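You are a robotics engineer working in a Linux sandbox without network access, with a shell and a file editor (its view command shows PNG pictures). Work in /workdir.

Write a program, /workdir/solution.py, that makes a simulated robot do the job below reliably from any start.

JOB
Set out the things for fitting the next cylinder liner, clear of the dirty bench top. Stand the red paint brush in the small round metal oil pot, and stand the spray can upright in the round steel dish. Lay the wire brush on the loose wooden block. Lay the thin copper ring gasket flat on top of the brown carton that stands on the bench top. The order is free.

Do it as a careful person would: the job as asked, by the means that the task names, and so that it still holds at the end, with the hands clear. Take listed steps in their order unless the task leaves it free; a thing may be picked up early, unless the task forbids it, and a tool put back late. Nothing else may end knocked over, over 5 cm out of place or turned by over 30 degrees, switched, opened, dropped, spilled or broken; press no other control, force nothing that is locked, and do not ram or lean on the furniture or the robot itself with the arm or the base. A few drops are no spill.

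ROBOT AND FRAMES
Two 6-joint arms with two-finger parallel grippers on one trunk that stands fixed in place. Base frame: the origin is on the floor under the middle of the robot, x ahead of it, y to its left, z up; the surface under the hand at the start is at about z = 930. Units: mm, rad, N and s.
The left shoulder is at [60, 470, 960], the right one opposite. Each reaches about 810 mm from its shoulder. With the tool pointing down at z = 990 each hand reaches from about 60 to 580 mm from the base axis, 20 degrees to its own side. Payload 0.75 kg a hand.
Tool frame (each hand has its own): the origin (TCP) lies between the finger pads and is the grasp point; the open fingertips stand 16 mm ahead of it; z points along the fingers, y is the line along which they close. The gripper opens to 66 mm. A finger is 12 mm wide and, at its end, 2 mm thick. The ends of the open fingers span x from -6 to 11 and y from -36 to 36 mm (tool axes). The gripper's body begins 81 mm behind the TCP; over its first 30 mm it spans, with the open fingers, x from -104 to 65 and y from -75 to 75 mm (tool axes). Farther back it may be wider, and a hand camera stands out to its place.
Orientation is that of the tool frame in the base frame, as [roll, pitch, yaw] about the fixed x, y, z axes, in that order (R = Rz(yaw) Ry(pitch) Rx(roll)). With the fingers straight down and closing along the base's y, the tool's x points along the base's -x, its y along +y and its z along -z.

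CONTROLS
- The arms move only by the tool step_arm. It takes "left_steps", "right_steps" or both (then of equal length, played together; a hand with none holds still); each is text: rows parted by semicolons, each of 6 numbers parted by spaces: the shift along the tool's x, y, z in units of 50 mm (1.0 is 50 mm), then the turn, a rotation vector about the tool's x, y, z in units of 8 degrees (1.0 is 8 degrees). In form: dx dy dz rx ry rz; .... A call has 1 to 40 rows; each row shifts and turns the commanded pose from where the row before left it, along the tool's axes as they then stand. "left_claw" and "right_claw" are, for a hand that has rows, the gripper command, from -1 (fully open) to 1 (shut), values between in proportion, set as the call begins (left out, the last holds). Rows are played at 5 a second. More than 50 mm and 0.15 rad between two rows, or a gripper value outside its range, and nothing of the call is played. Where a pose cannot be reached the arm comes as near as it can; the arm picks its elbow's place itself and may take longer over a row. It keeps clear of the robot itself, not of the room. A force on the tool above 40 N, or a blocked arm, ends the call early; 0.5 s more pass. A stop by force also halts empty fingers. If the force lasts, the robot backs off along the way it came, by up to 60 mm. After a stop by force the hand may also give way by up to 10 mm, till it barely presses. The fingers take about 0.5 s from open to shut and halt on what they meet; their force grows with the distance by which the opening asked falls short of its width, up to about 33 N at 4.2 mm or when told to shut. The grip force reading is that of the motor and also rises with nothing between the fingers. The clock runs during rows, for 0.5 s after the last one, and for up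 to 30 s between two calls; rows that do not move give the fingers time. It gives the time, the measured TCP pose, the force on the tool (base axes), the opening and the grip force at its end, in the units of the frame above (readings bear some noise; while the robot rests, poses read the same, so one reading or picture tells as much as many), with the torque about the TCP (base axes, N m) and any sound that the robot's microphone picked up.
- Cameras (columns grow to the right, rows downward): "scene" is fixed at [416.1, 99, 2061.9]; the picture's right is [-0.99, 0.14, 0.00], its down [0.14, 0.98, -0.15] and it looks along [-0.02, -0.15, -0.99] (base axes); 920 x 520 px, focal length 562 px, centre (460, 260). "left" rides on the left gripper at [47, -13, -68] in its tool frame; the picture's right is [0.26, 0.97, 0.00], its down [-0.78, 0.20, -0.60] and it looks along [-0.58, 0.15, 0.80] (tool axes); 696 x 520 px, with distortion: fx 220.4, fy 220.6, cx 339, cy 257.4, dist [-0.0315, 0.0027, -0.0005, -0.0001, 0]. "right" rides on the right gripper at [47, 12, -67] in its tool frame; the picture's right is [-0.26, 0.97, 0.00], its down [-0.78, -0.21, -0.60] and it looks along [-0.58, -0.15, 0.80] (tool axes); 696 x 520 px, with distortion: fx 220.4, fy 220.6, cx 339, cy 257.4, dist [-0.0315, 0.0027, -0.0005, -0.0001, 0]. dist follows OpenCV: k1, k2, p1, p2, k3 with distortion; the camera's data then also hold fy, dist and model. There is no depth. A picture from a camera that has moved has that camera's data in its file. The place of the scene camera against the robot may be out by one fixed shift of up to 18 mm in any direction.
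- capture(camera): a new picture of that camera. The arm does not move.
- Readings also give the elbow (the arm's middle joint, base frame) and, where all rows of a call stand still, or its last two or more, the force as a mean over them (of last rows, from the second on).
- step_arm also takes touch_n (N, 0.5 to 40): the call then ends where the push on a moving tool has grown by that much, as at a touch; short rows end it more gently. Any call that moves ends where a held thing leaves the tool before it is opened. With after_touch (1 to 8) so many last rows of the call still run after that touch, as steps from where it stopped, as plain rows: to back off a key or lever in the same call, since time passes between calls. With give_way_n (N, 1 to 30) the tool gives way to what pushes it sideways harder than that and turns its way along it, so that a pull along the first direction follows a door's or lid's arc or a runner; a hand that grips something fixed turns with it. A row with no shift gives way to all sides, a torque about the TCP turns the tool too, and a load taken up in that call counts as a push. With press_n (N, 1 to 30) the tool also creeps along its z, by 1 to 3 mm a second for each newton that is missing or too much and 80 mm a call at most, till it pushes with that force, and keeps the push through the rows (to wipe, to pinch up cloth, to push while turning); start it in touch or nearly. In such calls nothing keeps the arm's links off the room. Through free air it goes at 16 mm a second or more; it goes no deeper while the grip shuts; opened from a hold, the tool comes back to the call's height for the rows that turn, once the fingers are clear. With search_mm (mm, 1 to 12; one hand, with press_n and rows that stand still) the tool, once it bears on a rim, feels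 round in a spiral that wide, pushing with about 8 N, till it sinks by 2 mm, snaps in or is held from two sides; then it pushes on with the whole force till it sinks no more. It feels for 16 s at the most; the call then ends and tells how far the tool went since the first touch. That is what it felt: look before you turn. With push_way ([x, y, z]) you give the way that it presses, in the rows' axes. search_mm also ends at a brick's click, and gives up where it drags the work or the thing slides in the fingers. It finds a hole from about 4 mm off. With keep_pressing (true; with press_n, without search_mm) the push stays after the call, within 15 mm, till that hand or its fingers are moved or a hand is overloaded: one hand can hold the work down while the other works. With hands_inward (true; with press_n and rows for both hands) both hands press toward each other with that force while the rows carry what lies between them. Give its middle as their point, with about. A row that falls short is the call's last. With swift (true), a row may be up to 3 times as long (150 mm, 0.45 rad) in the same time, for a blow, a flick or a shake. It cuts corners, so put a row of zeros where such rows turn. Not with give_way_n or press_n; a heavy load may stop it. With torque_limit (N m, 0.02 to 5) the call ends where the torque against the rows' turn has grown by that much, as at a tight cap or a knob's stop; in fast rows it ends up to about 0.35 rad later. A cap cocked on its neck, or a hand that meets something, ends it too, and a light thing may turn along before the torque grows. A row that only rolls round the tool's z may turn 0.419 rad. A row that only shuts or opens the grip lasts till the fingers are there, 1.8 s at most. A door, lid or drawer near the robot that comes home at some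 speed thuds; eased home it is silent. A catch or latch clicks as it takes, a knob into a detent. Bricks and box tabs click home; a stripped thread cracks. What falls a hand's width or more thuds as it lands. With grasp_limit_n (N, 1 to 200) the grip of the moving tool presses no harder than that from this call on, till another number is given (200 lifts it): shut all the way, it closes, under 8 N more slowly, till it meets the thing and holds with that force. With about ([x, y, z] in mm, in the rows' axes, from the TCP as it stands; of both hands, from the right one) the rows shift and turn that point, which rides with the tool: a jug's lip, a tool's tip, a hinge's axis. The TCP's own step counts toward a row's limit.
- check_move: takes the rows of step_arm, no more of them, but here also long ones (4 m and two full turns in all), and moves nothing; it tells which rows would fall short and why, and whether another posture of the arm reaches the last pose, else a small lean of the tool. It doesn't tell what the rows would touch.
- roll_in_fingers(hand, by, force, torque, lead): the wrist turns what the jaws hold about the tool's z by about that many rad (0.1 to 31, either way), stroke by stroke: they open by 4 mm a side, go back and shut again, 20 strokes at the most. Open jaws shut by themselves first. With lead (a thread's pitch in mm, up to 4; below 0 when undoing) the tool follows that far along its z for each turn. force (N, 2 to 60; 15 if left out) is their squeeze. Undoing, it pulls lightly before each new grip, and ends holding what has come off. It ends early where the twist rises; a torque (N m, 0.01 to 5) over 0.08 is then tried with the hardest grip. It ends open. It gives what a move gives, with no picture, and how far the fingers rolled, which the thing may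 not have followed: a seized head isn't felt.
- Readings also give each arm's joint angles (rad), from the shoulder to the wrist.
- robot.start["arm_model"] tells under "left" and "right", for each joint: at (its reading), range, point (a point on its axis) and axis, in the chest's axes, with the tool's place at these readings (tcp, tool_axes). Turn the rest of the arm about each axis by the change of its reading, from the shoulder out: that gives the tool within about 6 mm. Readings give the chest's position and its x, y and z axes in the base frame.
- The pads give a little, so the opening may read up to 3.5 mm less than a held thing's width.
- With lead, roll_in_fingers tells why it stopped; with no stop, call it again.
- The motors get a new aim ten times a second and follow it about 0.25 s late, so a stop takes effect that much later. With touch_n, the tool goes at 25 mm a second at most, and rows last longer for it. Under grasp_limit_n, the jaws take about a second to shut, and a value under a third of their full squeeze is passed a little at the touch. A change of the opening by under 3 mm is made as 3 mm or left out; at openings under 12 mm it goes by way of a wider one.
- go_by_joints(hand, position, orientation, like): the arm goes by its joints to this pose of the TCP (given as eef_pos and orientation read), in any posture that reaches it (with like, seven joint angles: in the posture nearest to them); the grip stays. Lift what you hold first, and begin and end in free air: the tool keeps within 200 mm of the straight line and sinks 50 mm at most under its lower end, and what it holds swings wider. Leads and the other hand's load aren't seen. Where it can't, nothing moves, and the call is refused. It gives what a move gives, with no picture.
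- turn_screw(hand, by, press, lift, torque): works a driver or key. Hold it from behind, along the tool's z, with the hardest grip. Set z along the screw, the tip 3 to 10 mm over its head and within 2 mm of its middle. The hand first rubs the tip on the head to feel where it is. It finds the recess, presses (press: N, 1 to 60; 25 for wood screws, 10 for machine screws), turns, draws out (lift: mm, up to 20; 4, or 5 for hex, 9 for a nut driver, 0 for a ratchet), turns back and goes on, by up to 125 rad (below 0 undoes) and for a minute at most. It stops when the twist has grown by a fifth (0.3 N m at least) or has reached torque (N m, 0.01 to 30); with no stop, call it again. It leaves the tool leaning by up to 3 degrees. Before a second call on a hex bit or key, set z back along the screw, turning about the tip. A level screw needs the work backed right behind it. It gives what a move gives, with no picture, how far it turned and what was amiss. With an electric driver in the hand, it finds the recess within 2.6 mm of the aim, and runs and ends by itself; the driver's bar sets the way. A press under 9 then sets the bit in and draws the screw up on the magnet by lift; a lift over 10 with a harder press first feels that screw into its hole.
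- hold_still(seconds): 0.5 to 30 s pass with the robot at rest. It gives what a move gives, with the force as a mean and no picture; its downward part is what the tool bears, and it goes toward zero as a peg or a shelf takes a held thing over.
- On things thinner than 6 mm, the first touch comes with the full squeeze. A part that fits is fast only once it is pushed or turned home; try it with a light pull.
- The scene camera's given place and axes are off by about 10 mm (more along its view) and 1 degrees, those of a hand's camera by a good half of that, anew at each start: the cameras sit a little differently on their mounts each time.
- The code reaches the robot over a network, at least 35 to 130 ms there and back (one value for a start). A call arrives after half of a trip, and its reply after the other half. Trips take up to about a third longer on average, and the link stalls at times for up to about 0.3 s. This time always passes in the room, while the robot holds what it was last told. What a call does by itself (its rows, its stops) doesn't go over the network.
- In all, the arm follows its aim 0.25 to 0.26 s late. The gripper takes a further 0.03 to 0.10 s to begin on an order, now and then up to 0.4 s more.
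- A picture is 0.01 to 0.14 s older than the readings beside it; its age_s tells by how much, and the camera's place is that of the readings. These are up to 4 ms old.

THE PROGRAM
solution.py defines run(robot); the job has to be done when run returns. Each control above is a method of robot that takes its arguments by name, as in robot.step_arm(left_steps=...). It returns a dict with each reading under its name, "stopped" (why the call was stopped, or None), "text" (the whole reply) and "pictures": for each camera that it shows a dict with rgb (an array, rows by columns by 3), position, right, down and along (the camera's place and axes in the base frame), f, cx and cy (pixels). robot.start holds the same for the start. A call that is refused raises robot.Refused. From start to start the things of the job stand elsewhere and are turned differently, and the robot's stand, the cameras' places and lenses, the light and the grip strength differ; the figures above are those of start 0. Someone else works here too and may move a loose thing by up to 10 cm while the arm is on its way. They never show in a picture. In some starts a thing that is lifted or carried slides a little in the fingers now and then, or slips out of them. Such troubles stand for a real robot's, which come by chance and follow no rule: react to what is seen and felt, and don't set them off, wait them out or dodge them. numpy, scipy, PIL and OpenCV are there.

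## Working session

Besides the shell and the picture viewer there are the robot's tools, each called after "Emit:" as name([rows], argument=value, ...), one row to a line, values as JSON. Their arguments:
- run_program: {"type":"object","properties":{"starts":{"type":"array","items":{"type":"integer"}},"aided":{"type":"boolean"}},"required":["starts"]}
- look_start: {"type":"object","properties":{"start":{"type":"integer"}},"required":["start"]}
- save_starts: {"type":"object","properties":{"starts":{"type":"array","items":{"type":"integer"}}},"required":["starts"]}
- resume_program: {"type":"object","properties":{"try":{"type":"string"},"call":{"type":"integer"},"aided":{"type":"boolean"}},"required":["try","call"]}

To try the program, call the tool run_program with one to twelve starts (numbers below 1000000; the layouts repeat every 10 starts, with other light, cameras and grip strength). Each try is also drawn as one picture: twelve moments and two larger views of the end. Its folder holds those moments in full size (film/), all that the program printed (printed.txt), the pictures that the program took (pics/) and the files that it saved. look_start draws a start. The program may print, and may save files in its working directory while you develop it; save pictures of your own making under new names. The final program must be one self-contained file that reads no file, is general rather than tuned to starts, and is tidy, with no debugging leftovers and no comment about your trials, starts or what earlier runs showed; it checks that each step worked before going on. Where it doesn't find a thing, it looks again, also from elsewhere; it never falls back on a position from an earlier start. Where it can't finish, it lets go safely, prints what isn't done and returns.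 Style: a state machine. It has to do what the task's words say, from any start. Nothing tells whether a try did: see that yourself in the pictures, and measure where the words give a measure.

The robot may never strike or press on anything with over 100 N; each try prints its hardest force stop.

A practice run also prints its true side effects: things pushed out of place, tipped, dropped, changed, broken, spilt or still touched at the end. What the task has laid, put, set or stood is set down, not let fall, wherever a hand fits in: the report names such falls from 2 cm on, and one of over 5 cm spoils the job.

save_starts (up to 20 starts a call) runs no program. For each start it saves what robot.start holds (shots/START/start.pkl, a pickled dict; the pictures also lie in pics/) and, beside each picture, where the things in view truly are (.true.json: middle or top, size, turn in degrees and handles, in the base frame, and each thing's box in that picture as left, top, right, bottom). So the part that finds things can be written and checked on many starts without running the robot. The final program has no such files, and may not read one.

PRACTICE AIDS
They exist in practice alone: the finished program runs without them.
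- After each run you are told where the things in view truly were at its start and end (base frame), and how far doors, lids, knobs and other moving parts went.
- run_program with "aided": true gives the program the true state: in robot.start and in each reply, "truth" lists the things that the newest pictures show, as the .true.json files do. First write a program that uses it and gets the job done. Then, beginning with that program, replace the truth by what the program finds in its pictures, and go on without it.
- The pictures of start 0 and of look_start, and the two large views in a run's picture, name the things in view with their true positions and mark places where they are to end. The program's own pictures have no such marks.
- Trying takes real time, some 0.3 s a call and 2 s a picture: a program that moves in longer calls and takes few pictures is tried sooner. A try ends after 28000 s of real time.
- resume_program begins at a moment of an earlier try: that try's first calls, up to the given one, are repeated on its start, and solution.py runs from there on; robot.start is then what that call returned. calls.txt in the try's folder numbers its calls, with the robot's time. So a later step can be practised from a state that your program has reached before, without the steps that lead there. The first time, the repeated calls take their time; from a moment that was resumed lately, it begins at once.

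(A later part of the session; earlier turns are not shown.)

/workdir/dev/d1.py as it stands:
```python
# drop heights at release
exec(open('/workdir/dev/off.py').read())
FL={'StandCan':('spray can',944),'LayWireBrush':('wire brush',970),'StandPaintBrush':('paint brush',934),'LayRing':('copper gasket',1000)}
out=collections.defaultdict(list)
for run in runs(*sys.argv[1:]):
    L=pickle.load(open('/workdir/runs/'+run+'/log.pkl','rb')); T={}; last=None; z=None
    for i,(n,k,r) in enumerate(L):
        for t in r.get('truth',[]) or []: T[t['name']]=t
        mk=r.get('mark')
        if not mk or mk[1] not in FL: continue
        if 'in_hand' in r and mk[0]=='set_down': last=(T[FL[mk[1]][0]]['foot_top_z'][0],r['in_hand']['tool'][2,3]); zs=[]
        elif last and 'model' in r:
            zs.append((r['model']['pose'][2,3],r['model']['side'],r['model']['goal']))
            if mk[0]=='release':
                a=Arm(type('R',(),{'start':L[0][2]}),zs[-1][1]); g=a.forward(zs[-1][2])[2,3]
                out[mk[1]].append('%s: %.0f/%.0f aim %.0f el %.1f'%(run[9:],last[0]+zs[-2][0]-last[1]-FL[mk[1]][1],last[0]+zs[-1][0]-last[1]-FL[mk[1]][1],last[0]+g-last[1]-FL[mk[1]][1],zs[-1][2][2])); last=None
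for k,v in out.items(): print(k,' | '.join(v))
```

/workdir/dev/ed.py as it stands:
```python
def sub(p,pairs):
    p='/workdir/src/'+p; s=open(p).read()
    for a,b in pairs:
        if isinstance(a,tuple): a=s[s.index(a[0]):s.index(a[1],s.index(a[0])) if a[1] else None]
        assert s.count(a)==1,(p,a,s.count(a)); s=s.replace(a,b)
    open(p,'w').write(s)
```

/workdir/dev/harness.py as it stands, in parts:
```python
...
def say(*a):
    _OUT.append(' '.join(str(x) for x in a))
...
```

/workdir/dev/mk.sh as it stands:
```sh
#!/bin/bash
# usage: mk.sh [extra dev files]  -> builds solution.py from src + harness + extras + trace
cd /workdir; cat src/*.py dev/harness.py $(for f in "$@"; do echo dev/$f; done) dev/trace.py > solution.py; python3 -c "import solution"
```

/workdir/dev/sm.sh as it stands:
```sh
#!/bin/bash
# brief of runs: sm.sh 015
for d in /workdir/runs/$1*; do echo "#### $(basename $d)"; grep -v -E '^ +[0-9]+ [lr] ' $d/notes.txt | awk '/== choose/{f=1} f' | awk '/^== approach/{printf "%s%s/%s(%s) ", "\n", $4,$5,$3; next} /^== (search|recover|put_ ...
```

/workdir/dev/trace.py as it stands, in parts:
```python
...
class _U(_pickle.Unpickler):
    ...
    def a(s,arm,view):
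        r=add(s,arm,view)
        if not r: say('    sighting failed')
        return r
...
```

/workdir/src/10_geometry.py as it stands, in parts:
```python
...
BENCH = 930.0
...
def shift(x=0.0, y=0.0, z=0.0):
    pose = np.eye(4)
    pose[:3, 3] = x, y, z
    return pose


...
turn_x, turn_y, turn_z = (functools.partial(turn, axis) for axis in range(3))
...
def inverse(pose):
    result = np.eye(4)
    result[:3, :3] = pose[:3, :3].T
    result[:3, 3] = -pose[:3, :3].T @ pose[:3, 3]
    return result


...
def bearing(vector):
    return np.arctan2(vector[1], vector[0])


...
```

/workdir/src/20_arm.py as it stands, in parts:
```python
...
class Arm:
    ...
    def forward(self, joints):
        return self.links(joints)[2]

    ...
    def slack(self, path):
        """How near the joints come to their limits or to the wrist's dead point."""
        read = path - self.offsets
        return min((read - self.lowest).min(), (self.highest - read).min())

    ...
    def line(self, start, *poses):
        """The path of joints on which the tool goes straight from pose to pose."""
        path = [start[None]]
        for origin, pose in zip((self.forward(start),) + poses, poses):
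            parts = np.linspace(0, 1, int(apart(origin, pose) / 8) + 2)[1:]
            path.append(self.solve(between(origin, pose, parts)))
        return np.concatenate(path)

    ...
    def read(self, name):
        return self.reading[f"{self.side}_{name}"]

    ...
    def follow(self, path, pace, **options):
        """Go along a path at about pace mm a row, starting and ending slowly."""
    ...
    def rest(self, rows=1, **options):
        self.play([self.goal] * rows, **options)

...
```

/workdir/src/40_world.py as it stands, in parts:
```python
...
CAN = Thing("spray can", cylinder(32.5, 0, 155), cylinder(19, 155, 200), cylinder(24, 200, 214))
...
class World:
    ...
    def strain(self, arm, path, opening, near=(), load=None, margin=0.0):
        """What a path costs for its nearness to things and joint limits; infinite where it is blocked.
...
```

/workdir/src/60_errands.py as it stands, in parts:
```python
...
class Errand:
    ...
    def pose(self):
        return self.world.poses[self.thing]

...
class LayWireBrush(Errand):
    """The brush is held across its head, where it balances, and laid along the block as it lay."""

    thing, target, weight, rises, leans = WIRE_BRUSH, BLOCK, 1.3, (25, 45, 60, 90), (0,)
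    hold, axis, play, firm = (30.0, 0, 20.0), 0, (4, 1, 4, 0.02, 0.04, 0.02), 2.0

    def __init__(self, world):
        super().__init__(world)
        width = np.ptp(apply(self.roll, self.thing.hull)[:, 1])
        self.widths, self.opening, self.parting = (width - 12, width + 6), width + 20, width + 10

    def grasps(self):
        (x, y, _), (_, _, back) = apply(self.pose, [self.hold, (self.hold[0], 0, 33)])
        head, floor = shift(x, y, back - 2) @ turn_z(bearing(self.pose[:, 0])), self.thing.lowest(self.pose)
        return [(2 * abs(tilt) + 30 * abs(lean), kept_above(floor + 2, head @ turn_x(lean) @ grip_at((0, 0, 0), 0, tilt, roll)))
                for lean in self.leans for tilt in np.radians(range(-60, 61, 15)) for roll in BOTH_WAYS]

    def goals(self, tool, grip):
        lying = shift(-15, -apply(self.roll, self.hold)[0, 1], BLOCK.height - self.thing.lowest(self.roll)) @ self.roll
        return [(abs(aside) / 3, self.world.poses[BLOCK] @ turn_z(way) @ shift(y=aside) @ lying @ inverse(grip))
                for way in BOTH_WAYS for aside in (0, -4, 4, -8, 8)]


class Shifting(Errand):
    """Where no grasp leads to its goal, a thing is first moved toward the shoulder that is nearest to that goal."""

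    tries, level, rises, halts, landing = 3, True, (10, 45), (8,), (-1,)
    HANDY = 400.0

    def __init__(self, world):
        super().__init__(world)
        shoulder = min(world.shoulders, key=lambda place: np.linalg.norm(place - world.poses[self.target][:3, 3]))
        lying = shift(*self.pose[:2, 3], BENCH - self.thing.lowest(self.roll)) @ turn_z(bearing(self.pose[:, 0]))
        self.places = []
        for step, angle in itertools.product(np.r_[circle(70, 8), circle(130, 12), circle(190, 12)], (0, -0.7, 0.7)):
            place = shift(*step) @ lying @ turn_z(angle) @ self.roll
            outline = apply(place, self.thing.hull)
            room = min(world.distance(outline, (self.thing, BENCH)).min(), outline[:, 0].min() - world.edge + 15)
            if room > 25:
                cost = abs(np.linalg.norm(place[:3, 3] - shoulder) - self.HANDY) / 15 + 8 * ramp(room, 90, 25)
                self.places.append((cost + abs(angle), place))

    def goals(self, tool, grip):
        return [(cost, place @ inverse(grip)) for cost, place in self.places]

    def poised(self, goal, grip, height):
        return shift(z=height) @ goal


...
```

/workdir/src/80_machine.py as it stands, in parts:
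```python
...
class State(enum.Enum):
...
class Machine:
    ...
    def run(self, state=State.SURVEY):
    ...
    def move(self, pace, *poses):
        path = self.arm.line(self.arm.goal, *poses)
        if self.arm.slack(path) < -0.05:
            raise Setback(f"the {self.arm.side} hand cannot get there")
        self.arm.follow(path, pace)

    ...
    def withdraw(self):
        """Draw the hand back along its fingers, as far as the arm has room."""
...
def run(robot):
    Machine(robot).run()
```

```bash
cd /workdir && cat > /tmp/e.py <<'EOF'
exec(open('/workdir/dev/ed.py').read())
sub('60_errands.py',[
('''    hold, axis, play, firm = (30.0, 0, 20.0), 0, (4, 1, 4, 0.02, 0.04, 0.02), 2.0
''','''    hold, axis, play, firm, landing = (30.0, 0, 20.0), 0, (4, 1, 4, 0.02, 0.04, 0.02), 2.0, (-6,)
'''),
('True, (10, 45), (8,), (-1,)','True, (10, 45), (8,), (-2,)'),
])
EOF
python3 /tmp/e.py; dev/mk.sh
```

```text
(no output)
```

Emit:
run_program(starts=[31,34,41,46,47,44], aided=true)

```text
start 31: the program ran to its end; ended at 414 s after 200 calls; force stops 0; side effects: none; picture: runs/018_start31/film.png
truly, at the start (base frame, mm): paint brush middle [429.0, -106.0, 937.0], turned 161.0 degrees; oil pot middle [619.0, -125.0, 960.0], turned 107.0 degrees; spray can middle [371.0, -293.0, 1029.0], turned -1.0 degrees; steel parts dish middle [617.0, -276.0, 951.0], turned -6.0 degrees; wire brush middle [593.0, 390.0, 950.0], turned 110.0 degrees; wooden block middle [600.0, 170.0, 950.0], turned 0.0 degrees; copper gasket middle [430.0, 50.0, 931.0], turned -90.0 degrees; liner seals box middle [640.0, 50.0, 965.0], turned -90.0 degrees; spray button middle [372.0, -294.0, 1138.0], slid to -0.0 (shut 0.0, open 4.0)
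truly, at the end (base frame, mm): paint brush middle [581.0, -113.0, 1022.0], turned -14.0 degrees; oil pot middle [613.0, -122.0, 960.0], turned 110.0 degrees; spray can middle [615.0, -275.0, 1044.0], turned 23.0 degrees; steel parts dish middle [617.0, -276.0, 951.0], turned -6.0 degrees; wire brush middle [610.0, 178.0, 990.0], turned -180.0 degrees; wooden block middle [600.0, 170.0, 950.0], turned 0.0 degrees; copper gasket middle [634.0, 55.0, 1001.0], turned -92.0 degrees; liner seals box middle [640.0, 50.0, 965.0], turned -90.0 degrees; vice screw bar middle [230.0, -940.0, 976.0], turned to 0.0 degrees (shut 0.0, open 200.0); vice jaw middle [304.0, -940.0, 1000.0], slid to 0.0 (shut 0.0, open 80.0); rubber mallet middle [400.0, -700.0, 959.0], turned -90.0 degrees
truly, parts that move: spray button slides from 0 (shut) to 4 (open) mm: -0 at the start, -0 to -0 on the way, -0 at the end; vice jaw slides from 0 (shut) to 80 (open) mm: 0 at the start, 0 to 0 on the way, 0 at the end; vice screw bar turns from 0 (shut) to 200 (open) degrees: 0 at the start, 0 to 0 on the way, 0 at the end; spanner drawer slides from 0 (shut) to 340 (open) mm: 0 at the start, 0 to 0 on the way, 0 at the end; reel drum turns from 0 (shut) to 360 (open) degrees: -0 at the start, -0 to -0 on the way, -0 at the end

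start 34: the program ran to its end; ended at 390 s after 183 calls; force stops 0; side effects: none; picture: runs/018_start34/film.png
truly, at the start (base frame, mm): paint brush middle [340.0, -78.0, 937.0], turned -112.0 degrees; oil pot middle [536.0, -24.0, 960.0], turned -42.0 degrees; spray can middle [353.0, -342.0, 1029.0], turned -146.0 degrees; steel parts dish middle [501.0, -193.0, 951.0], turned -95.0 degrees; wire brush middle [488.0, 468.0, 950.0], turned -119.0 degrees; wooden block middle [500.0, 270.0, 950.0], turned 0.0 degrees; copper gasket middle [330.0, 150.0, 931.0], turned -90.0 degrees; liner seals box middle [540.0, 150.0, 965.0], turned -90.0 degrees; spray button middle [352.0, -342.0, 1138.0], slid to -0.0 (shut 0.0, open 4.0); head nut middle [506.0, -464.0, 940.0], turned -39.0 degrees; head nut middle [500.0, -416.0, 940.0], turned -56.0 degrees; rubber mallet middle [300.0, -600.0, 959.0], turned -90.0 degrees; head nut middle [506.0, -368.0, 940.0], turned -73.0 degrees; exhaust valve middle [575.0, -420.0, 1024.0], turned -90.0 degrees; head nut middle [500.0, -320.0, 940.0], turned -90.0 degrees; inlet valve middle [575.0, -330.0, 1024.0], turned -90.0 degrees
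truly, at the end (base frame, mm): paint brush middle [505.0, 1.0, 992.0], turned -35.0 degrees; oil pot middle [533.0, -18.0, 960.0], turned -38.0 degrees; spray can middle [501.0, -193.0, 1043.0], turned -137.0 degrees; steel parts dish middle [501.0, -193.0, 951.0], turned -95.0 degrees; wire brush middle [523.0, 278.0, 990.0], turned 179.0 degrees; wooden block middle [500.0, 270.0, 950.0], turned 0.0 degrees; copper gasket middle [536.0, 144.0, 1001.0], turned -69.0 degrees; liner seals box middle [540.0, 150.0, 965.0], turned -90.0 degrees; vice jaw middle [205.0, -840.0, 1000.0], slid to 0.0 (shut 0.0, open 80.0); vice screw bar middle [130.0, -840.0, 976.0], turned to 0.0 degrees (shut 0.0, open 200.0); rubber mallet middle [300.0, -600.0, 959.0], turned -90.0 degrees
truly, parts that move: spray button slides from 0 (shut) to 4 (open) mm: -0 at the start, -0 to -0 on the way, -0 at the end; vice jaw slides from 0 (shut) to 80 (open) mm: 0 at the start, 0 to 0 on the way, 0 at the end; vice screw bar turns from 0 (shut) to 200 (open) degrees: 0 at the start, 0 to 0 on the way, 0 at the end; gauge plunger slides from 0 (shut) to 10 (open) mm: 2 at the start, 2 to 2 on the way, 2 at the end; spanner drawer slides from 0 (shut) to 340 (open) mm: 0 at the start, 0 to 0 on the way, 0 at the end; reel drum turns from 0 (shut) to 360 (open) degrees: -0 at the start, -0 to -0 on the way, -0 at the end

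start 41: the program ran to its end; ended at 449 s after 221 calls; force stops 0; side effects: none; picture: runs/018_start41/film.png
truly, at the start (base frame, mm): paint brush middle [429.0, -106.0, 937.0], turned 161.0 degrees; oil pot middle [619.0, -125.0, 960.0], turned 107.0 degrees; spray can middle [371.0, -293.0, 1029.0], turned -1.0 degrees; steel parts dish middle [617.0, -276.0, 951.0], turned -6.0 degrees; wire brush middle [593.0, 390.0, 950.0], turned 110.0 degrees; wooden block middle [600.0, 170.0, 950.0], turned 0.0 degrees; copper gasket middle [430.0, 50.0, 931.0], turned -90.0 degrees; liner seals box middle [640.0, 50.0, 965.0], turned -90.0 degrees; spray button middle [372.0, -294.0, 1138.0], slid to -0.0 (shut 0.0, open 4.0)
truly, at the end (base frame, mm): paint brush middle [584.0, -118.0, 1022.0], turned -14.0 degrees; oil pot middle [615.0, -126.0, 960.0], turned 106.0 degrees; spray can middle [617.0, -277.0, 1043.0], turned 23.0 degrees; steel parts dish middle [617.0, -276.0, 951.0], turned -6.0 degrees; wire brush middle [613.0, 178.0, 990.0], turned 179.0 degrees; wooden block middle [600.0, 170.0, 950.0], turned 0.0 degrees; copper gasket middle [634.0, 56.0, 1001.0], turned -91.0 degrees; liner seals box middle [640.0, 50.0, 965.0], turned -90.0 degrees; vice screw bar middle [230.0, -940.0, 976.0], turned to 0.0 degrees (shut 0.0, open 200.0); vice jaw middle [304.0, -940.0, 1000.0], slid to 0.0 (shut 0.0, open 80.0); rubber mallet middle [400.0, -700.0, 959.0], turned -90.0 degrees
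truly, parts that move: spray button slides from 0 (shut) to 4 (open) mm: -0 at the start, -0 to -0 on the way, -0 at the end; vice jaw slides from 0 (shut) to 80 (open) mm: 0 at the start, 0 to 0 on the way, 0 at the end; vice screw bar turns from 0 (shut) to 200 (open) degrees: 0 at the start, 0 to 0 on the way, 0 at the end; spanner drawer slides from 0 (shut) to 340 (open) mm: 0 at the start, 0 to 0 on the way, 0 at the end; reel drum turns from 0 (shut) to 360 (open) degrees: -0 at the start, -0 to -0 on the way, -0 at the end; gauge plunger slides from 0 (shut) to 10 (open) mm: 2 at the start, 2 to 2 on the way, 2 at the end

start 46: the program ran to its end; ended at 407 s after 200 calls; force stops 0; side effects: none; picture: runs/018_start46/film.png
truly, at the start (base frame, mm): paint brush middle [398.0, -163.0, 937.0], turned 32.0 degrees; oil pot middle [578.0, -113.0, 960.0], turned 108.0 degrees; spray can middle [439.0, -387.0, 1029.0], turned 178.0 degrees; steel parts dish middle [652.0, -297.0, 951.0], turned 165.0 degrees; wire brush middle [579.0, 416.0, 950.0], turned -77.0 degrees; wooden block middle [584.0, 203.0, 950.0], turned 178.0 degrees; copper gasket middle [399.0, 12.0, 931.0], turned 0.0 degrees; liner seals box middle [640.0, 50.0, 965.0], turned -90.0 degrees; spray button middle [438.0, -387.0, 1138.0], slid to -0.0 (shut 0.0, open 4.0)
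truly, at the end (base frame, mm): paint brush middle [599.0, -82.0, 1022.0], turned -120.0 degrees; oil pot middle [581.0, -111.0, 960.0], turned 107.0 degrees; spray can middle [655.0, -295.0, 1044.0], turned -151.0 degrees; steel parts dish middle [652.0, -297.0, 951.0], turned 165.0 degrees; wire brush middle [574.0, 204.0, 990.0], turned -3.0 degrees; wooden block middle [584.0, 203.0, 950.0], turned 178.0 degrees; copper gasket middle [641.0, 48.0, 1001.0], turned -2.0 degrees; liner seals box middle [641.0, 50.0, 965.0], turned -90.0 degrees; vice screw bar middle [230.0, -940.0, 976.0], turned to 0.0 degrees (shut 0.0, open 200.0); vice jaw middle [304.0, -940.0, 1000.0], slid to 0.0 (shut 0.0, open 80.0); rubber mallet middle [400.0, -700.0, 959.0], turned -90.0 degrees
truly, parts that move: spray button slides from 0 (shut) to 4 (open) mm: -0 at the start, -0 to -0 on the way, -0 at the end; vice jaw slides from 0 (shut) to 80 (open) mm: 0 at the start, 0 to 0 on the way, 0 at the end; vice screw bar turns from 0 (shut) to 200 (open) degrees: 0 at the start, 0 to 0 on the way, 0 at the end; spanner drawer slides from 0 (shut) to 340 (open) mm: 0 at the start, 0 to 0 on the way, 0 at the end; reel drum turns from 0 (shut) to 360 (open) degrees: -0 at the start, -0 to -0 on the way, -0 at the end; gauge plunger slides from 0 (shut) to 10 (open) mm: 2 at the start, 2 to 2 on the way, 2 at the end

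start 47: the program ran to its end; ended at 383 s after 190 calls; force stops 0; side effects: none; picture: runs/018_start47/film.png
truly, at the start (base frame, mm): paint brush middle [330.0, -282.0, 937.0], turned -99.0 degrees; oil pot middle [690.0, -158.0, 960.0], turned -8.0 degrees; spray can middle [409.0, -451.0, 1029.0], turned -5.0 degrees; steel parts dish middle [591.0, -353.0, 951.0], turned -97.0 degrees; wire brush middle [499.0, 268.0, 950.0], turned 14.0 degrees; wooden block middle [550.0, 120.0, 950.0], turned 0.0 degrees; copper gasket middle [380.0, 0.0, 931.0], turned -90.0 degrees; liner seals box middle [590.0, 0.0, 965.0], turned -90.0 degrees; spray button middle [410.0, -452.0, 1138.0], slid to -0.0 (shut 0.0, open 4.0); spanner drawer middle [421.0, -335.0, 800.0], slid to 0.0 (shut 0.0, open 340.0); head nut middle [550.0, -470.0, 940.0], turned -90.0 degrees
truly, at the end (base frame, mm): paint brush middle [653.0, -159.0, 1022.0], turned 1.0 degrees; oil pot middle [686.0, -159.0, 960.0], turned -7.0 degrees; spray can middle [589.0, -352.0, 1043.0], turned 35.0 degrees; steel parts dish middle [591.0, -353.0, 951.0], turned -97.0 degrees; wire brush middle [536.0, 127.0, 990.0], turned 0.0 degrees; wooden block middle [550.0, 120.0, 950.0], turned 0.0 degrees; copper gasket middle [585.0, 3.0, 1001.0], turned -91.0 degrees; liner seals box middle [590.0, 0.0, 965.0], turned -90.0 degrees; rubber mallet middle [350.0, -750.0, 959.0], turned -90.0 degrees; vice jaw middle [254.0, -990.0, 1000.0], slid to 0.0 (shut 0.0, open 80.0); vice screw bar middle [180.0, -990.0, 976.0], turned to 0.0 degrees (shut 0.0, open 200.0)
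truly, parts that move: spray button slides from 0 (shut) to 4 (open) mm: -0 at the start, -0 to -0 on the way, -0 at the end; spanner drawer slides from 0 (shut) to 340 (open) mm: 0 at the start, 0 to 0 on the way, 0 at the end; lamp switch turns from -12 (shut) to 12 (open) degrees: 12 at the start, 12 to 12 on the way, 12 at the end; vice jaw slides from 0 (shut) to 80 (open) mm: 0 at the start, 0 to 0 on the way, 0 at the end; vice screw bar turns from 0 (shut) to 200 (open) degrees: 0 at the start, 0 to 0 on the way, 0 at the end; gauge plunger slides from 0 (shut) to 10 (open) mm: 2 at the start, 2 to 2 on the way, 2 at the end

start 44: the program ran to its end; ended at 397 s after 196 calls; force stops 0; side effects: none; picture: runs/018_start44/film.png
truly, at the start (base frame, mm): paint brush middle [340.0, -78.0, 937.0], turned -112.0 degrees; oil pot middle [536.0, -24.0, 960.0], turned -42.0 degrees; spray can middle [353.0, -342.0, 1029.0], turned -146.0 degrees; steel parts dish middle [501.0, -193.0, 951.0], turned -95.0 degrees; wire brush middle [488.0, 468.0, 950.0], turned -119.0 degrees; wooden block middle [500.0, 270.0, 950.0], turned 0.0 degrees; copper gasket middle [330.0, 150.0, 931.0], turned -90.0 degrees; liner seals box middle [540.0, 150.0, 965.0], turned -90.0 degrees; spray button middle [352.0, -342.0, 1138.0], slid to -0.0 (shut 0.0, open 4.0); head nut middle [506.0, -464.0, 940.0], turned -39.0 degrees; head nut middle [500.0, -416.0, 940.0], turned -56.0 degrees; rubber mallet middle [300.0, -600.0, 959.0], turned -90.0 degrees; head nut middle [506.0, -368.0, 940.0], turned -73.0 degrees; exhaust valve middle [575.0, -420.0, 1024.0], turned -90.0 degrees; head nut middle [500.0, -320.0, 940.0], turned -90.0 degrees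; inlet valve middle [575.0, -330.0, 1024.0], turned -90.0 degrees
truly, at the end (base frame, mm): paint brush middle [504.0, -1.0, 1022.0], turned -32.0 degrees; oil pot middle [532.0, -19.0, 960.0], turned -40.0 degrees; spray can middle [500.0, -189.0, 1043.0], turned -127.0 degrees; steel parts dish middle [501.0, -193.0, 951.0], turned -95.0 degrees; wire brush middle [514.0, 274.0, 990.0], turned 179.0 degrees; wooden block middle [500.0, 270.0, 950.0], turned 0.0 degrees; copper gasket middle [537.0, 142.0, 1001.0], turned -69.0 degrees; liner seals box middle [540.0, 150.0, 965.0], turned -90.0 degrees; vice jaw middle [205.0, -840.0, 1000.0], slid to 0.0 (shut 0.0, open 80.0); vice screw bar middle [130.0, -840.0, 976.0], turned to 0.0 degrees (shut 0.0, open 200.0); rubber mallet middle [300.0, -600.0, 959.0], turned -90.0 degrees
truly, parts that move: spray button slides from 0 (shut) to 4 (open) mm: -0 at the start, -0 to -0 on the way, -0 at the end; vice jaw slides from 0 (shut) to 80 (open) mm: 0 at the start, 0 to 0 on the way, 0 at the end; vice screw bar turns from 0 (shut) to 200 (open) degrees: 0 at the start, 0 to 0 on the way, 0 at the end; gauge plunger slides from 0 (shut) to 10 (open) mm: 2 at the start, 2 to 2 on the way, 2 at the end; spanner drawer slides from 0 (shut) to 340 (open) mm: 0 at the start, 0 to 0 on the way, 0 at the end; reel drum turns from 0 (shut) to 360 (open) degrees: -0 at the start, -0 to -0 on the way, -0 at the end
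```

```bash
cd /workdir && dev/sm.sh 018; python3 dev/d1.py 018; awk '/== approach .* StandPaintBrush/{f=1} f' runs/018_start34/notes.txt | cut -c1-180
```

```text
#### 018_start31

StandCan/right(45) 
ShiftWireBrush/left(75) 
      find m 0.17 moved 58 wire brush [549, 420, 950] yaw 107 tilt 0  ERR [13, -17, 0] true yaw 108.0 tilt 0 z [930.0, 970.0]
      find m 0.21 moved 38 wire brush [522, 446, 950] yaw 107 tilt 0  ERR [4, -8, 0] true yaw 108.0 tilt 0 z [930.0, 970.0]
LayWireBrush/left(86) 
      find m -0.02 moved 0 wooden block [600, 163, 950] yaw -1 tilt 0  ERR [0, -7, 0] true yaw 0.0 tilt 0 z [930.0, 970.0]
DrawRingOut/left(110) 
LayRing/left(129) 
CentreRing/left(156) 
      find m 0.53 moved 16 copper ring [631, 49, 1001] yaw 2 tilt 0  ERR [-3, -6, 0] true yaw -92.0 tilt 0 z [1000.0, 1002.0]
StandPaintBrush/right(173) 
cpu 76.853744535
#### 018_start34

StandCan/right(45) 
LayWireBrush/left(72) 
DrawRingOut/left(97) 
LayRing/left(113) 
CentreRing/left(140) 
StandPaintBrush/left(155) 
      find m -0.13 moved 0 oil pot [531, -21, 960] yaw 0 tilt 0  ERR [-2, -3, 0] true yaw -38.0 tilt 0 z [930.0, 990.0]
      find m 0.17 moved 23 paint brush [507, 5, 1024] yaw -102 tilt 92  ERR [2, 4, 32] true yaw -35.0 tilt 141 z [931.0, 1054.0]
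cpu 68.048477845
#### 018_start41

StandCan/right(45) 
ShiftWireBrush/left(75) 
LayWireBrush/left(103) 
DrawRingOut/left(128) 
LayRing/left(145) 
CentreRing/left(175) 
      find m 0.51 moved 13 copper ring [630, 50, 1001] yaw 0 tilt 0  ERR [-4, -6, 0] true yaw -91.0 tilt 0 z [1000.0, 1002.0]
StandPaintBrush/right(194) 
      find m 0.22 moved 18 paint brush [582, -119, 1024] yaw 31 tilt 97  ERR [-2, -1, 2] true yaw -14.0 tilt 95 z [934.0, 1110.0]
cpu 80.093616319
#### 018_start44

StandCan/right(45) 
LayWireBrush/left(77) 
DrawRingOut/left(104) 
LayRing/left(120) 
CentreRing/left(147) 
StandPaintBrush/left(164) 
cpu 69.094451414
#### 018_start46

StandCan/right(45) 
LayWireBrush/left(72) 
      find m 0.20 moved 74 wire brush [518, 442, 950] yaw -73 tilt 0  ERR [5, 3, 0] true yaw -74.0 tilt 0 z [930.0, 970.0]
LayWireBrush/left(84) 
DrawRingOut/left(111) 
LayRing/left(128) 
CentreRing/left(154) 
StandPaintBrush/right(169) 
cpu 72.868215199
#### 018_start47

StandCan/right(45) 
LayWireBrush/left(70) 
      find m -0.01 moved 0 wooden block [547, 120, 950] yaw 0 tilt 0  ERR [-3, 0, 0] true yaw 0.0 tilt 0 z [930.0, 970.0]
DrawRingOut/left(96) 
LayRing/left(110) 
CentreRing/left(139) 
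      find m 0.39 moved 14 copper ring [581, 4, 1001] yaw 1 tilt 0  ERR [-4, 1, 0] true yaw -91.0 tilt 0 z [1000.0, 1002.0]
StandPaintBrush/right(160) 
cpu 70.40671976399999
StandCan 31: 1/-1 aim -3 el 1.3 | 34: -0/-1 aim -6 el 1.2 | 41: -0/-3 aim -3 el 1.3 | 44: 0/-2 aim -1 el 1.4 | 46: -0/4 aim -2 el 1.2 | 47: -0/-2 aim -2 el 1.4
LayWireBrush 31: -1/-5 aim -5 el 1.0 | 34: -4/-7 aim -9 el 1.3 | 41: -0/-2 aim -5 el 1.0 | 44: -3/-4 aim -9 el 1.3 | 46: 1/0 aim -2 el 0.9 | 47: 0/-2 aim -6 el 0.9
LayRing 31: -4/-4 aim -3 el 1.4 | 34: -7/-7 aim -8 el 1.6 | 41: -5/-8 aim -5 el 1.4 | 44: -8/-8 aim -8 el 1.6 | 46: -8/-9 aim -9 el 1.4 | 47: -4/-7 aim -6 el 1.3
StandPaintBrush 31: -1/-3 aim -5 el 1.3 | 34: -2/-1 aim -11 el 1.5 | 41: -1/-5 aim -6 el 1.3 | 44: -1/-0 aim -6 el 1.4 | 46: -1/-1 aim -5 el 1.3 | 47: -1/-1 aim -5 el 1.3
== approach 155 StandPaintBrush left
   156 l 29 t 341.4 [ 358.8  -10.9 1006.5] err [-3.  -0.2 -2.9] [0.1 0.1 0. ] F [-14.2, 16.8, -3.9] w 43.7 0.0  
    find m 0.51 moved 1 paint brush [336, -75, 936] yaw -112 tilt 0  ERR [-4, 3, 0] true yaw -112.0 tilt 0 z [930.0, 943.0]
== grasp 158 StandPaintBrush left
   159 l 9 t 345.1 [351.2 -33.8 963.7] err [-1.8  0.2 -4.2] [ 0.4  0.4 -0.2] F [-12.6, 17.7, -3.0] w 43.7 0.2  
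   160 l 5 t 346.7 [353.4 -34.5 968.9] err [ 0.3 -0.5  1. ] [-0.2 -0.4  0.1] F [9.5, -12.4, -1.2] w 43.7 0.1  
    find m 0.39 moved 0 paint brush [336, -75, 936] yaw -112 tilt 0  ERR [-4, 3, 0] true yaw -112.0 tilt 0 z [930.0, 943.0]
   163 l 7 t 349.9 [349.2 -42.4 949. ] err [0.1 1.7 0.2] [ 0.1  0.  -0.3] F [-13.5, 19.4, -1.7] w 43.7 0.2  
   164 l 5 t 351.4 [349.5 -43.  949.2] err [0.4 1.1 0.4] [ 0.1 -0.1 -0.2] F [-10.8, 17.3, 0.9] w 43.7 0.2  
   165 l 3 t 352.7 [349.  -46.1 949.2] err [-0.1 -2.   0.3] [-0.3 -0.2  0.3] F [-13.7, 19.9, 0.1] w 18.2 32.4  
== carry 165 StandPaintBrush left
    find m 0.21 moved 0 oil pot [531, -21, 960] yaw 0 tilt 0  ERR [-5, 3, 0] true yaw -42.0 tilt 0 z [930.0, 990.0]
   169 l 47 t 364.2 [ 502.2   -8.3 1134.7] err [-2.6 -2.8  4.4] [-1.  -0.3  0.1] F [0.0, 0.2, 5.7] w 17.9 33.1  
    in_hand expected paint brush [515, -16, 1104] yaw -38 tilt 94  ERR [-5, 0, 4] true yaw -1.0 tilt 94 z [1011.0, 1189.0]
    in_hand seen     paint brush [516, -18, 1107] yaw -25 tilt 91  ERR [-4, -2, 7] true yaw -1.0 tilt 94 z [1011.0, 1189.0]
    find m 0.14 moved 0 oil pot [531, -21, 960] yaw 0 tilt 0  ERR [-5, 3, 0] true yaw -42.0 tilt 0 z [930.0, 990.0]
    plan cost 4.1 cpu 1.9
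== set_down 173 StandPaintBrush left
   174 l 7 t 367.8 [ 501.6   -1.8 1119.9] err [-0.9  0.4 -1.6] [-0.4  0.3  0.1] F [13.4, -19.7, 3.4] w 17.9 33.0  
   175 l 11 t 370.6 [ 492.6   -0.  1063.9] err [-1.8 -2.5  1.5] [-0.2 -0.2  0.1] F [0.1, -2.1, 4.2] w 17.9 32.8  
   176 l 5 t 372.2 [ 494.3    2.  1062.5] err [-0.2 -0.5  0. ] [-0.4  0.3  0.4] F [8.3, -14.0, -1.4] w 17.9 33.2  
    in_hand expected paint brush [509, -8, 1036] yaw -36 tilt 93  ERR [-5, -2, 8] true yaw -14.0 tilt 96 z [939.0, 1117.0]
    in_hand seen     paint brush [508, -7, 1038] yaw -10 tilt 93  ERR [-6, -1, 10] true yaw -14.0 tilt 96 z [939.0, 1117.0]
   179 l 14 t 376.3 [ 484.6    7.8 1056. ] err [-0.3 -0.2  9.5] [-0.9 -0.8 -0.4] F [3.8, -7.3, 9.4] w 17.9 33.3  
== release 179 StandPaintBrush left
   180 l 3 t 378.1 [ 484.7    8.  1056.1] err [-0.3  0.   9.6] [-1.  -0.7 -0.2] F [0.4, -1.8, 1.1] w 40.0 0.0  
   181 l 11 t 380.9 [ 430.1   41.1 1072. ] err [ 0.7  1.  -2.2] [ 0.6 -0.2 -0.3] F [10.2, -14.6, -0.5] w 40.0 0.1  
== survey 181 StandPaintBrush left
   182 l 39 t 389.6 [ 158.1  689.6 1235.7] err [0.1 0.6 0.7] [-0.2 -0.1  0.1] F [1.0, -0.6, -8.6] w 40.0 0.0  
    find m 0.06 moved 0 wooden block [495, 272, 950] yaw 179 tilt 0  ERR [-5, 2, 0] true yaw 0.0 tilt 0 z [930.0, 970.0]
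    find m -0.13 moved 0 oil pot [531, -21, 960] yaw 0 tilt 0  ERR [-2, -3, 0] true yaw -38.0 tilt 0 z [930.0, 990.0]
    find m 0.17 moved 23 paint brush [507, 5, 1024] yaw -102 tilt 92  ERR [2, 4, 32] true yaw -35.0 tilt 141 z [931.0, 1054.0]
== choose 183 NoneType left
    plan cost 4.1 cpu 0.0
== finish 183 NoneType left
cpu 68.048477845
```

View /workdir/runs/018_start34/film.png

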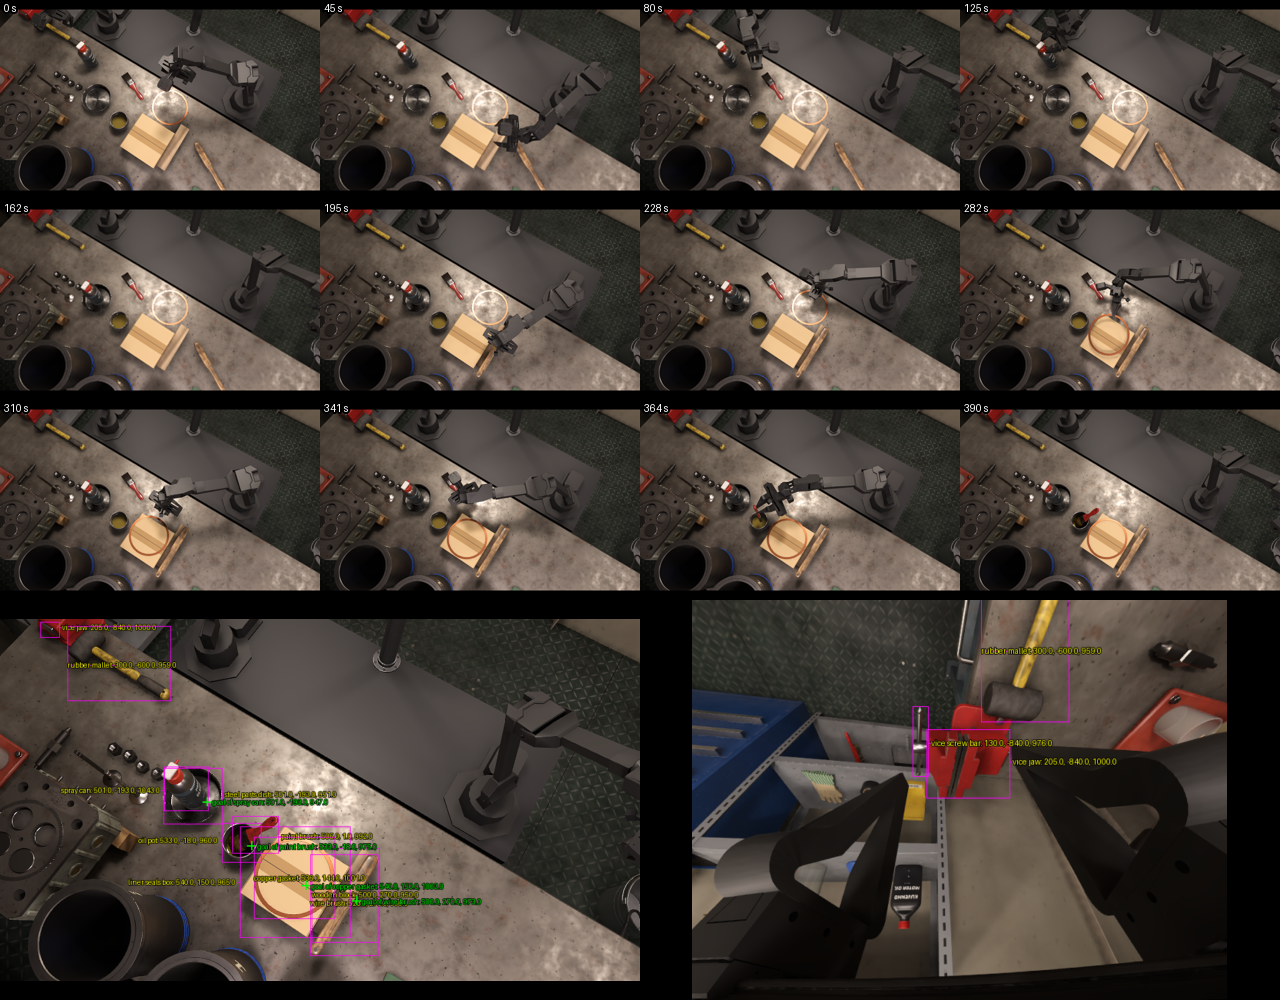

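```bash
cd /workdir && grep -h -E "SETBACK" runs/01[3-8]*/notes.txt | sort | uniq -c; tail -3 runs/017_start31/calls.txt; cat > dev/x3.py <<'EOF'

def experiment(m):
    m.world.shoulders=np.array([a.shoulder for a in m.arms])
    m.run(State.SURVEY)
EOF
echo '{"run":"017_start31","call":175}' > dev/resume.json; dev/mk.sh x3.py
```

```text
      1 !! SETBACK carry stopped in row 5 (right hand): the held thing left the tool; the commanded pose is now the measured one
      2 !! SETBACK carry stopped in row 6 (left hand): the held thing left the tool; the commanded pose is now the measured one
      2 !! SETBACK carry stopped in row 6 (right hand): the held thing left the tool; the commanded pose is now the measured one
      1 !! SETBACK carry stopped in row 7 (right hand): the held thing left the tool; the commanded pose is now the measured one
      1 !! SETBACK carry the copper ring has slipped out
      1 !! SETBACK release stopped in row 10 (right hand): the arm was blocked (hand on something outside); the commanded pose is now the measured one
      1 !! SETBACK set_down stopped in row 4 (right hand): the force on the tool passed its limit at 40 N (the readings are from after the stop); the commanded pose is now the measured one
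173 367.3 s step_arm
174 373.4 s step_arm
175 373.4 s capture
```

Emit:
resume_program(try="017_start31", call=175, aided=true)

```text
start 31: the program ran to its end; ended at 473 s after 54 calls; force stops 0; side effects: none; picture: runs/019_start31/film.png
truly, at the start (base frame, mm): paint brush middle [429.0, -106.0, 937.0], turned 161.0 degrees; oil pot middle [619.0, -125.0, 960.0], turned 107.0 degrees; spray can middle [371.0, -293.0, 1029.0], turned -1.0 degrees; steel parts dish middle [617.0, -276.0, 951.0], turned -6.0 degrees; wire brush middle [593.0, 390.0, 950.0], turned 110.0 degrees; wooden block middle [600.0, 170.0, 950.0], turned 0.0 degrees; copper gasket middle [430.0, 50.0, 931.0], turned -90.0 degrees; liner seals box middle [640.0, 50.0, 965.0], turned -90.0 degrees; spray button middle [372.0, -294.0, 1138.0], slid to -0.0 (shut 0.0, open 4.0)
truly, at the end (base frame, mm): paint brush middle [655.0, -125.0, 1022.0], turned -178.0 degrees; oil pot middle [623.0, -127.0, 960.0], turned 107.0 degrees; spray can middle [617.0, -275.0, 1043.0], turned 22.0 degrees; steel parts dish middle [617.0, -276.0, 951.0], turned -6.0 degrees; wire brush middle [614.0, 173.0, 990.0], turned 180.0 degrees; wooden block middle [600.0, 170.0, 950.0], turned 0.0 degrees; copper gasket middle [633.0, 53.0, 1001.0], turned -91.0 degrees; liner seals box middle [640.0, 50.0, 965.0], turned -90.0 degrees; vice screw bar middle [230.0, -940.0, 976.0], turned to 0.0 degrees (shut 0.0, open 200.0); vice jaw middle [304.0, -940.0, 1000.0], slid to 0.0 (shut 0.0, open 80.0); rubber mallet middle [400.0, -700.0, 959.0], turned -90.0 degrees
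truly, parts that move: spray button slides from 0 (shut) to 4 (open) mm: -0 at the start, -0 to -0 on the way, -0 at the end; vice jaw slides from 0 (shut) to 80 (open) mm: 0 at the start, 0 to 0 on the way, 0 at the end; spanner drawer slides from 0 (shut) to 340 (open) mm: 0 at the start, 0 to 0 on the way, 0 at the end; reel drum turns from 0 (shut) to 360 (open) degrees: -0 at the start, -0 to -0 on the way, -0 at the end; vice screw bar turns from 0 (shut) to 200 (open) degrees: 0 at the start, 0 to 0 on the way, 0 at the end
```

```bash
cd /workdir && grep -v -E '^ +[0-9]+ [lr] ' runs/019_start31/notes.txt | cut -c1-150 | head -50; grep -B6 -E "left the tool" runs/01[3-8]*/notes.txt | grep "== carry"
cat > dev/x4.py <<'EOF'

def experiment(m):
    # lay the can down, then let the machine carry on
    import os
    arm,e=m.arm,m.errand; arm.burden=3.0
    P=arm.pose@m.grip; z=arm.pose[:3,2]; h=bearing(z)
    m.move(m.SLOW,shift(z=40)@arm.forward(arm.goal))
    F=shift(*P[:2,3],BENCH+32.5)@turn_z(h+TURN)@shift(BACK)@turn_y(-np.pi/2)@turn_z(bearing(P[:,0])-h)
    goal=F@inverse(m.grip); path=arm.line(arm.goal,shift(z=40)@goal); say('slack',arm.slack(path),m.world.strain(arm,path,36,(CAN,BENCH),(CAN,m.grip)))
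    arm.follow(path,m.SLOW); m.move(m.CREEP,goal); m.grip=None; arm.burden=0; arm.rest(3,opening=66); m.withdraw()
    m.run(State.SURVEY)
TURN,BACK=0.0,110.0
EOF
grep -n "== carry" runs/018_start47/notes.txt | head -2
```

```text
== survey 175 NoneType right
    find m -0.03 moved 0 wooden block [599, 163, 950] yaw -1 tilt 0  ERR [-1, -7, 0] true yaw 0.0 tilt 0 z [930.0, 970.0]
== choose 176 NoneType right
    plan cost 43.1 cpu 1.1
== approach 176 ShiftPaintBrush left
    find m 0.62 moved 2 paint brush [446, -24, 936] yaw 157 tilt 0  ERR [-1, -4, 0] true yaw 159.0 tilt 0 z [930.0, 943.0]
== grasp 179 ShiftPaintBrush left
    find m 0.48 moved 0 paint brush [446, -24, 936] yaw 157 tilt 0  ERR [-1, -4, 0] true yaw 159.0 tilt 0 z [930.0, 943.0]
== carry 184 ShiftPaintBrush left
    find m 0.16 moved 4 oil pot [615, -133, 960] yaw 0 tilt 0  ERR [-4, -8, 0] true yaw 107.0 tilt 0 z [930.0, 990.0]
    in_hand expected paint brush [397, -77, 946] yaw 117 tilt 0  ERR [-2, -4, 0] true yaw 119.0 tilt 1 z [939.0, 954.0]
    in_hand seen     paint brush [398, -79, 946] yaw 117 tilt 1  ERR [-1, -6, 0] true yaw 119.0 tilt 1 z [939.0, 954.0]
    find m 0.18 moved 0 oil pot [615, -133, 960] yaw 0 tilt 0  ERR [-4, -8, 0] true yaw 107.0 tilt 0 z [930.0, 990.0]
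    plan cost 33.3 cpu 1.7
== set_down 191 ShiftPaintBrush left
    in_hand expected paint brush [396, -73, 944] yaw 117 tilt 0  ERR [-2, -3, 0] true yaw 120.0 tilt 0 z [937.0, 951.0]
    in_hand seen     paint brush [398, -76, 943] yaw 117 tilt 1  ERR [0, -6, -1] true yaw 120.0 tilt 0 z [937.0, 951.0]
== release 196 ShiftPaintBrush left
== survey 198 ShiftPaintBrush left
    find m -0.02 moved 0 wooden block [599, 163, 950] yaw -1 tilt 0  ERR [-1, -7, 0] true yaw 0.0 tilt 0 z [930.0, 970.0]
== choose 200 NoneType left
    plan cost 1.9 cpu 0.8
== approach 200 StandPaintBrush right
    find m 0.58 moved 1 paint brush [396, -76, 936] yaw 119 tilt 0  ERR [-3, -5, 0] true yaw 120.0 tilt 0 z [930.0, 943.0]
== grasp 203 StandPaintBrush right
    find m 0.56 moved 1 paint brush [397, -76, 936] yaw 119 tilt 0  ERR [-2, -5, 0] true yaw 120.0 tilt 0 z [930.0, 943.0]
== carry 213 StandPaintBrush right
    find m 0.18 moved 0 oil pot [615, -133, 960] yaw 0 tilt 0  ERR [-4, -8, 0] true yaw 107.0 tilt 0 z [930.0, 990.0]
    in_hand expected paint brush [630, -133, 1101] yaw -178 tilt 86  ERR [-3, -7, 3] true yaw 176.0 tilt 86 z [1009.0, 1186.0]
    in_hand seen     paint brush [631, -133, 1101] yaw -179 tilt 85  ERR [-2, -7, 3] true yaw 176.0 tilt 86 z [1009.0, 1186.0]
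    find m -0.01 moved 0 oil pot [615, -133, 960] yaw 0 tilt 0  ERR [-4, -8, 0] true yaw 107.0 tilt 0 z [930.0, 990.0]
    plan cost 1.8 cpu 1.7
== set_down 220 StandPaintBrush right
    in_hand expected paint brush [640, -133, 1037] yaw 177 tilt 86  ERR [-4, -7, 3] true yaw 173.0 tilt 86 z [945.0, 1122.0]
    in_hand seen     paint brush [642, -133, 1036] yaw 175 tilt 84  ERR [-2, -7, 2] true yaw 173.0 tilt 86 z [945.0, 1122.0]
== release 225 StandPaintBrush right
== survey 227 StandPaintBrush right
    find m -0.03 moved 0 wooden block [599, 163, 950] yaw -1 tilt 0  ERR [-1, -7, 0] true yaw 0.0 tilt 0 z [930.0, 970.0]
    find m 0.23 moved 5 oil pot [620, -135, 960] yaw 0 tilt 0  ERR [-3, -8, 0] true yaw 107.0 tilt 0 z [930.0, 990.0]
    find m 0.23 moved 20 paint brush [645, -124, 1023] yaw 152 tilt 79  ERR [-10, 1, 1] true yaw -178.0 tilt 86 z [934.0, 1110.0]
== choose 229 NoneType right
    plan cost 1.8 cpu 0.0
== finish 229 NoneType right
cpu 18.635063028
runs/015_start10/notes.txt-== carry 181 StandPaintBrush right
runs/015_start6/notes.txt-== carry 56 StandCan right
runs/015_start6/notes.txt-== carry 145 LayWireBrush left
runs/015_start7/notes.txt-== carry 360 StandPaintBrush right
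runs/016_start21/notes.txt-== carry 178 StandPaintBrush right
runs/016_start27/notes.txt-== carry 100 DrawRingOut left
runs/017_start35/notes.txt-== carry 108 DrawRingOut right
66:== carry 54 StandCan right
96:== carry 81 LayWireBrush left
```

```bash
cd /workdir && echo '{"run":"018_start47","call":54}' > dev/resume.json; sed -i 's/    m.run(State.SURVEY)/    al=m.errands; m.errands=lambda:[e for e in al() if e.thing is CAN]; globals()["_snap"]=lambda *a:None; m.run(State.SURVEY)/' dev/x4.py; dev/mk.sh x4.py
```

```text
(no output)
```

Emit:
resume_program(try="018_start47", call=54, aided=true)

```text
start 47: the program ran to its end; ended at 132 s after 2 calls; force stops 1, the hardest at 40 N; side effects: spray is still touched; picture: runs/020_start47/film.png
truly, at the start (base frame, mm): paint brush middle [330.0, -282.0, 937.0], turned -99.0 degrees; oil pot middle [690.0, -158.0, 960.0], turned -8.0 degrees; spray can middle [409.0, -451.0, 1029.0], turned -5.0 degrees; steel parts dish middle [591.0, -353.0, 951.0], turned -97.0 degrees; wire brush middle [499.0, 268.0, 950.0], turned 14.0 degrees; wooden block middle [550.0, 120.0, 950.0], turned 0.0 degrees; copper gasket middle [380.0, 0.0, 931.0], turned -90.0 degrees; liner seals box middle [590.0, 0.0, 965.0], turned -90.0 degrees; spray button middle [410.0, -452.0, 1138.0], slid to -0.0 (shut 0.0, open 4.0); spanner drawer middle [421.0, -335.0, 800.0], slid to 0.0 (shut 0.0, open 340.0); head nut middle [550.0, -470.0, 940.0], turned -90.0 degrees
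truly, at the end (base frame, mm): paint brush middle [330.0, -282.0, 937.0], turned -99.0 degrees; oil pot middle [690.0, -158.0, 960.0], turned -8.0 degrees; spray can middle [404.0, -438.0, 1034.0], turned -3.0 degrees; steel parts dish middle [591.0, -353.0, 951.0], turned -97.0 degrees; wire brush middle [499.0, 268.0, 950.0], turned 14.0 degrees; wooden block middle [550.0, 120.0, 950.0], turned 0.0 degrees; copper gasket middle [380.0, 0.0, 931.0], turned -90.0 degrees; liner seals box middle [590.0, 0.0, 965.0], turned -90.0 degrees; spray button middle [390.0, -404.0, 1136.0], slid to -0.0 (shut 0.0, open 4.0); head nut middle [550.0, -470.0, 940.0], turned -90.0 degrees; head nut middle [556.0, -518.0, 940.0], turned -73.0 degrees; inlet valve middle [625.0, -480.0, 1024.0], turned -90.0 degrees; head nut middle [550.0, -566.0, 940.0], turned -56.0 degrees; exhaust valve middle [625.0, -570.0, 1024.0], turned -90.0 degrees; head nut middle [556.0, -614.0, 940.0], turned -39.0 degrees; timber batten middle [735.0, -525.0, 967.0], turned -90.0 degrees
truly, parts that move: spray button slides from 0 (shut) to 4 (open) mm: -0 at the start, -0 to -0 on the way, -0 at the end; spanner drawer slides from 0 (shut) to 340 (open) mm: 0 at the start, 0 to 0 on the way, 0 at the end; lamp switch turns from -12 (shut) to 12 (open) degrees: 12 at the start, 12 to 12 on the way, 12 at the end; vice jaw slides from 0 (shut) to 80 (open) mm: 0 at the start, 0 to 0 on the way, 0 at the end; vice screw bar turns from 0 (shut) to 200 (open) degrees: 0 at the start, 0 to 0 on the way, 0 at the end; gauge plunger slides from 0 (shut) to 10 (open) mm: 2 at the start, 2 to 2 on the way, 2 at the end
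Traceback (most recent call last):
  File "solution.py", line 1810, in run
    try: main(rec)
         ~~~~^^^^^
  File "solution.py", line 1910, in main
    try: go()
         ~~^^
  File "solution.py", line 1907, in <lambda>
    go=(lambda: experiment(m)) if 'experiment' in globals() else (lambda: m.run(State[name.upper()]))
                ~~~~~~~~~~^^^
  File "solution.py", line 1826, in experiment
    arm.follow(path,m.SLOW); m.move(m.CREEP,goal); m.grip=None; arm.burden=0; arm.rest(3,opening=66); m.withdraw()
    ~~~~~~~~~~^^^^^^^^^^^^^
  File "solution.py", line 388, in follow
    self.play(stops + np.outer(1 - parts, self.origin - path[0]), **options)
    ~~~~~~~~~^^^^^^^^^^^^^^^^^^^^^^^^^^^^^^^^^^^^^^^^^^^^^^^^^^^^^^^^^^^^^^^
  File "solution.py", line 1873, in p
    try: return play(a,stops,**k)
                ~~~~^^^^^^^^^^^^^
  File "solution.py", line 368, in play
    raise Setback(self.reading.get("stopped") or f"the {self.side} arm fell short")
<run_path>.Setback: stopped in row 26 (right hand): the force on the tool passed its limit at 40 N (the readings are from after the stop); the commanded pose is now the measured one
```

```bash
cd /workdir && cat runs/020_start47/notes.txt | head -5 | cut -c1-200; grep -n "== carry" runs/018_start44/notes.txt | head -3; cat > dev/x4.py <<'EOF'

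def experiment(m):
    # tip the can over, then let the machine carry on
    arm,e=m.arm,m.errand; arm.burden=3.0
    P=arm.pose@m.grip; F=shift(*P[:3,3])@turn_z(WAY)@shift(32.5)
    m.move(m.CREEP*2,*[shift(z=2)@F@turn_y(a)@inverse(F)@arm.forward(arm.goal) for a in(0.15,0.3,0.45)])
    m.grip=None; arm.burden=0; arm.rest(8,opening=66)
    m.move(m.SLOW,shift(z=60)@arm.forward(arm.goal))
    al=m.errands; m.errands=lambda:[e for e in al() if e.thing is CAN]; m.run(State.SURVEY)
WAY=0.75
EOF
echo '{"run":"018_start44","call":'$(grep "== carry" runs/018_start44/notes.txt | head -1 | cut -d' ' -f3)'}' > dev/resume.json; cat dev/resume.json; dev/mk.sh x4.py
```

```text
   55 r 8 t 126.7 [ 407.2 -449.7 1157. ] err [ 1.5 -0.1 -0.5] [ 0.  -0.1  0.3] F [-0.3, -1.7, -13.9] w 36.5 27.4  
slack -0.5146105230230948 inf
   56 r 48 t 132.4 [ 387.8 -407.  1107.3] err [  9.2 -29.8 104.6] [37.9 11.6  2.4] F [-1.7, 1.0, 0.1] w 37.2 26.7 stopped in row 26 (right hand): the force on the tool passed its limit at 40 N (the re
Traceback (most recent call last):
  File "solution.py", line 1810, in run
71:== carry 59 StandCan right
103:== carry 88 LayWireBrush left
133:== carry 114 DrawRingOut left
{"run":"018_start44","call":59}
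```

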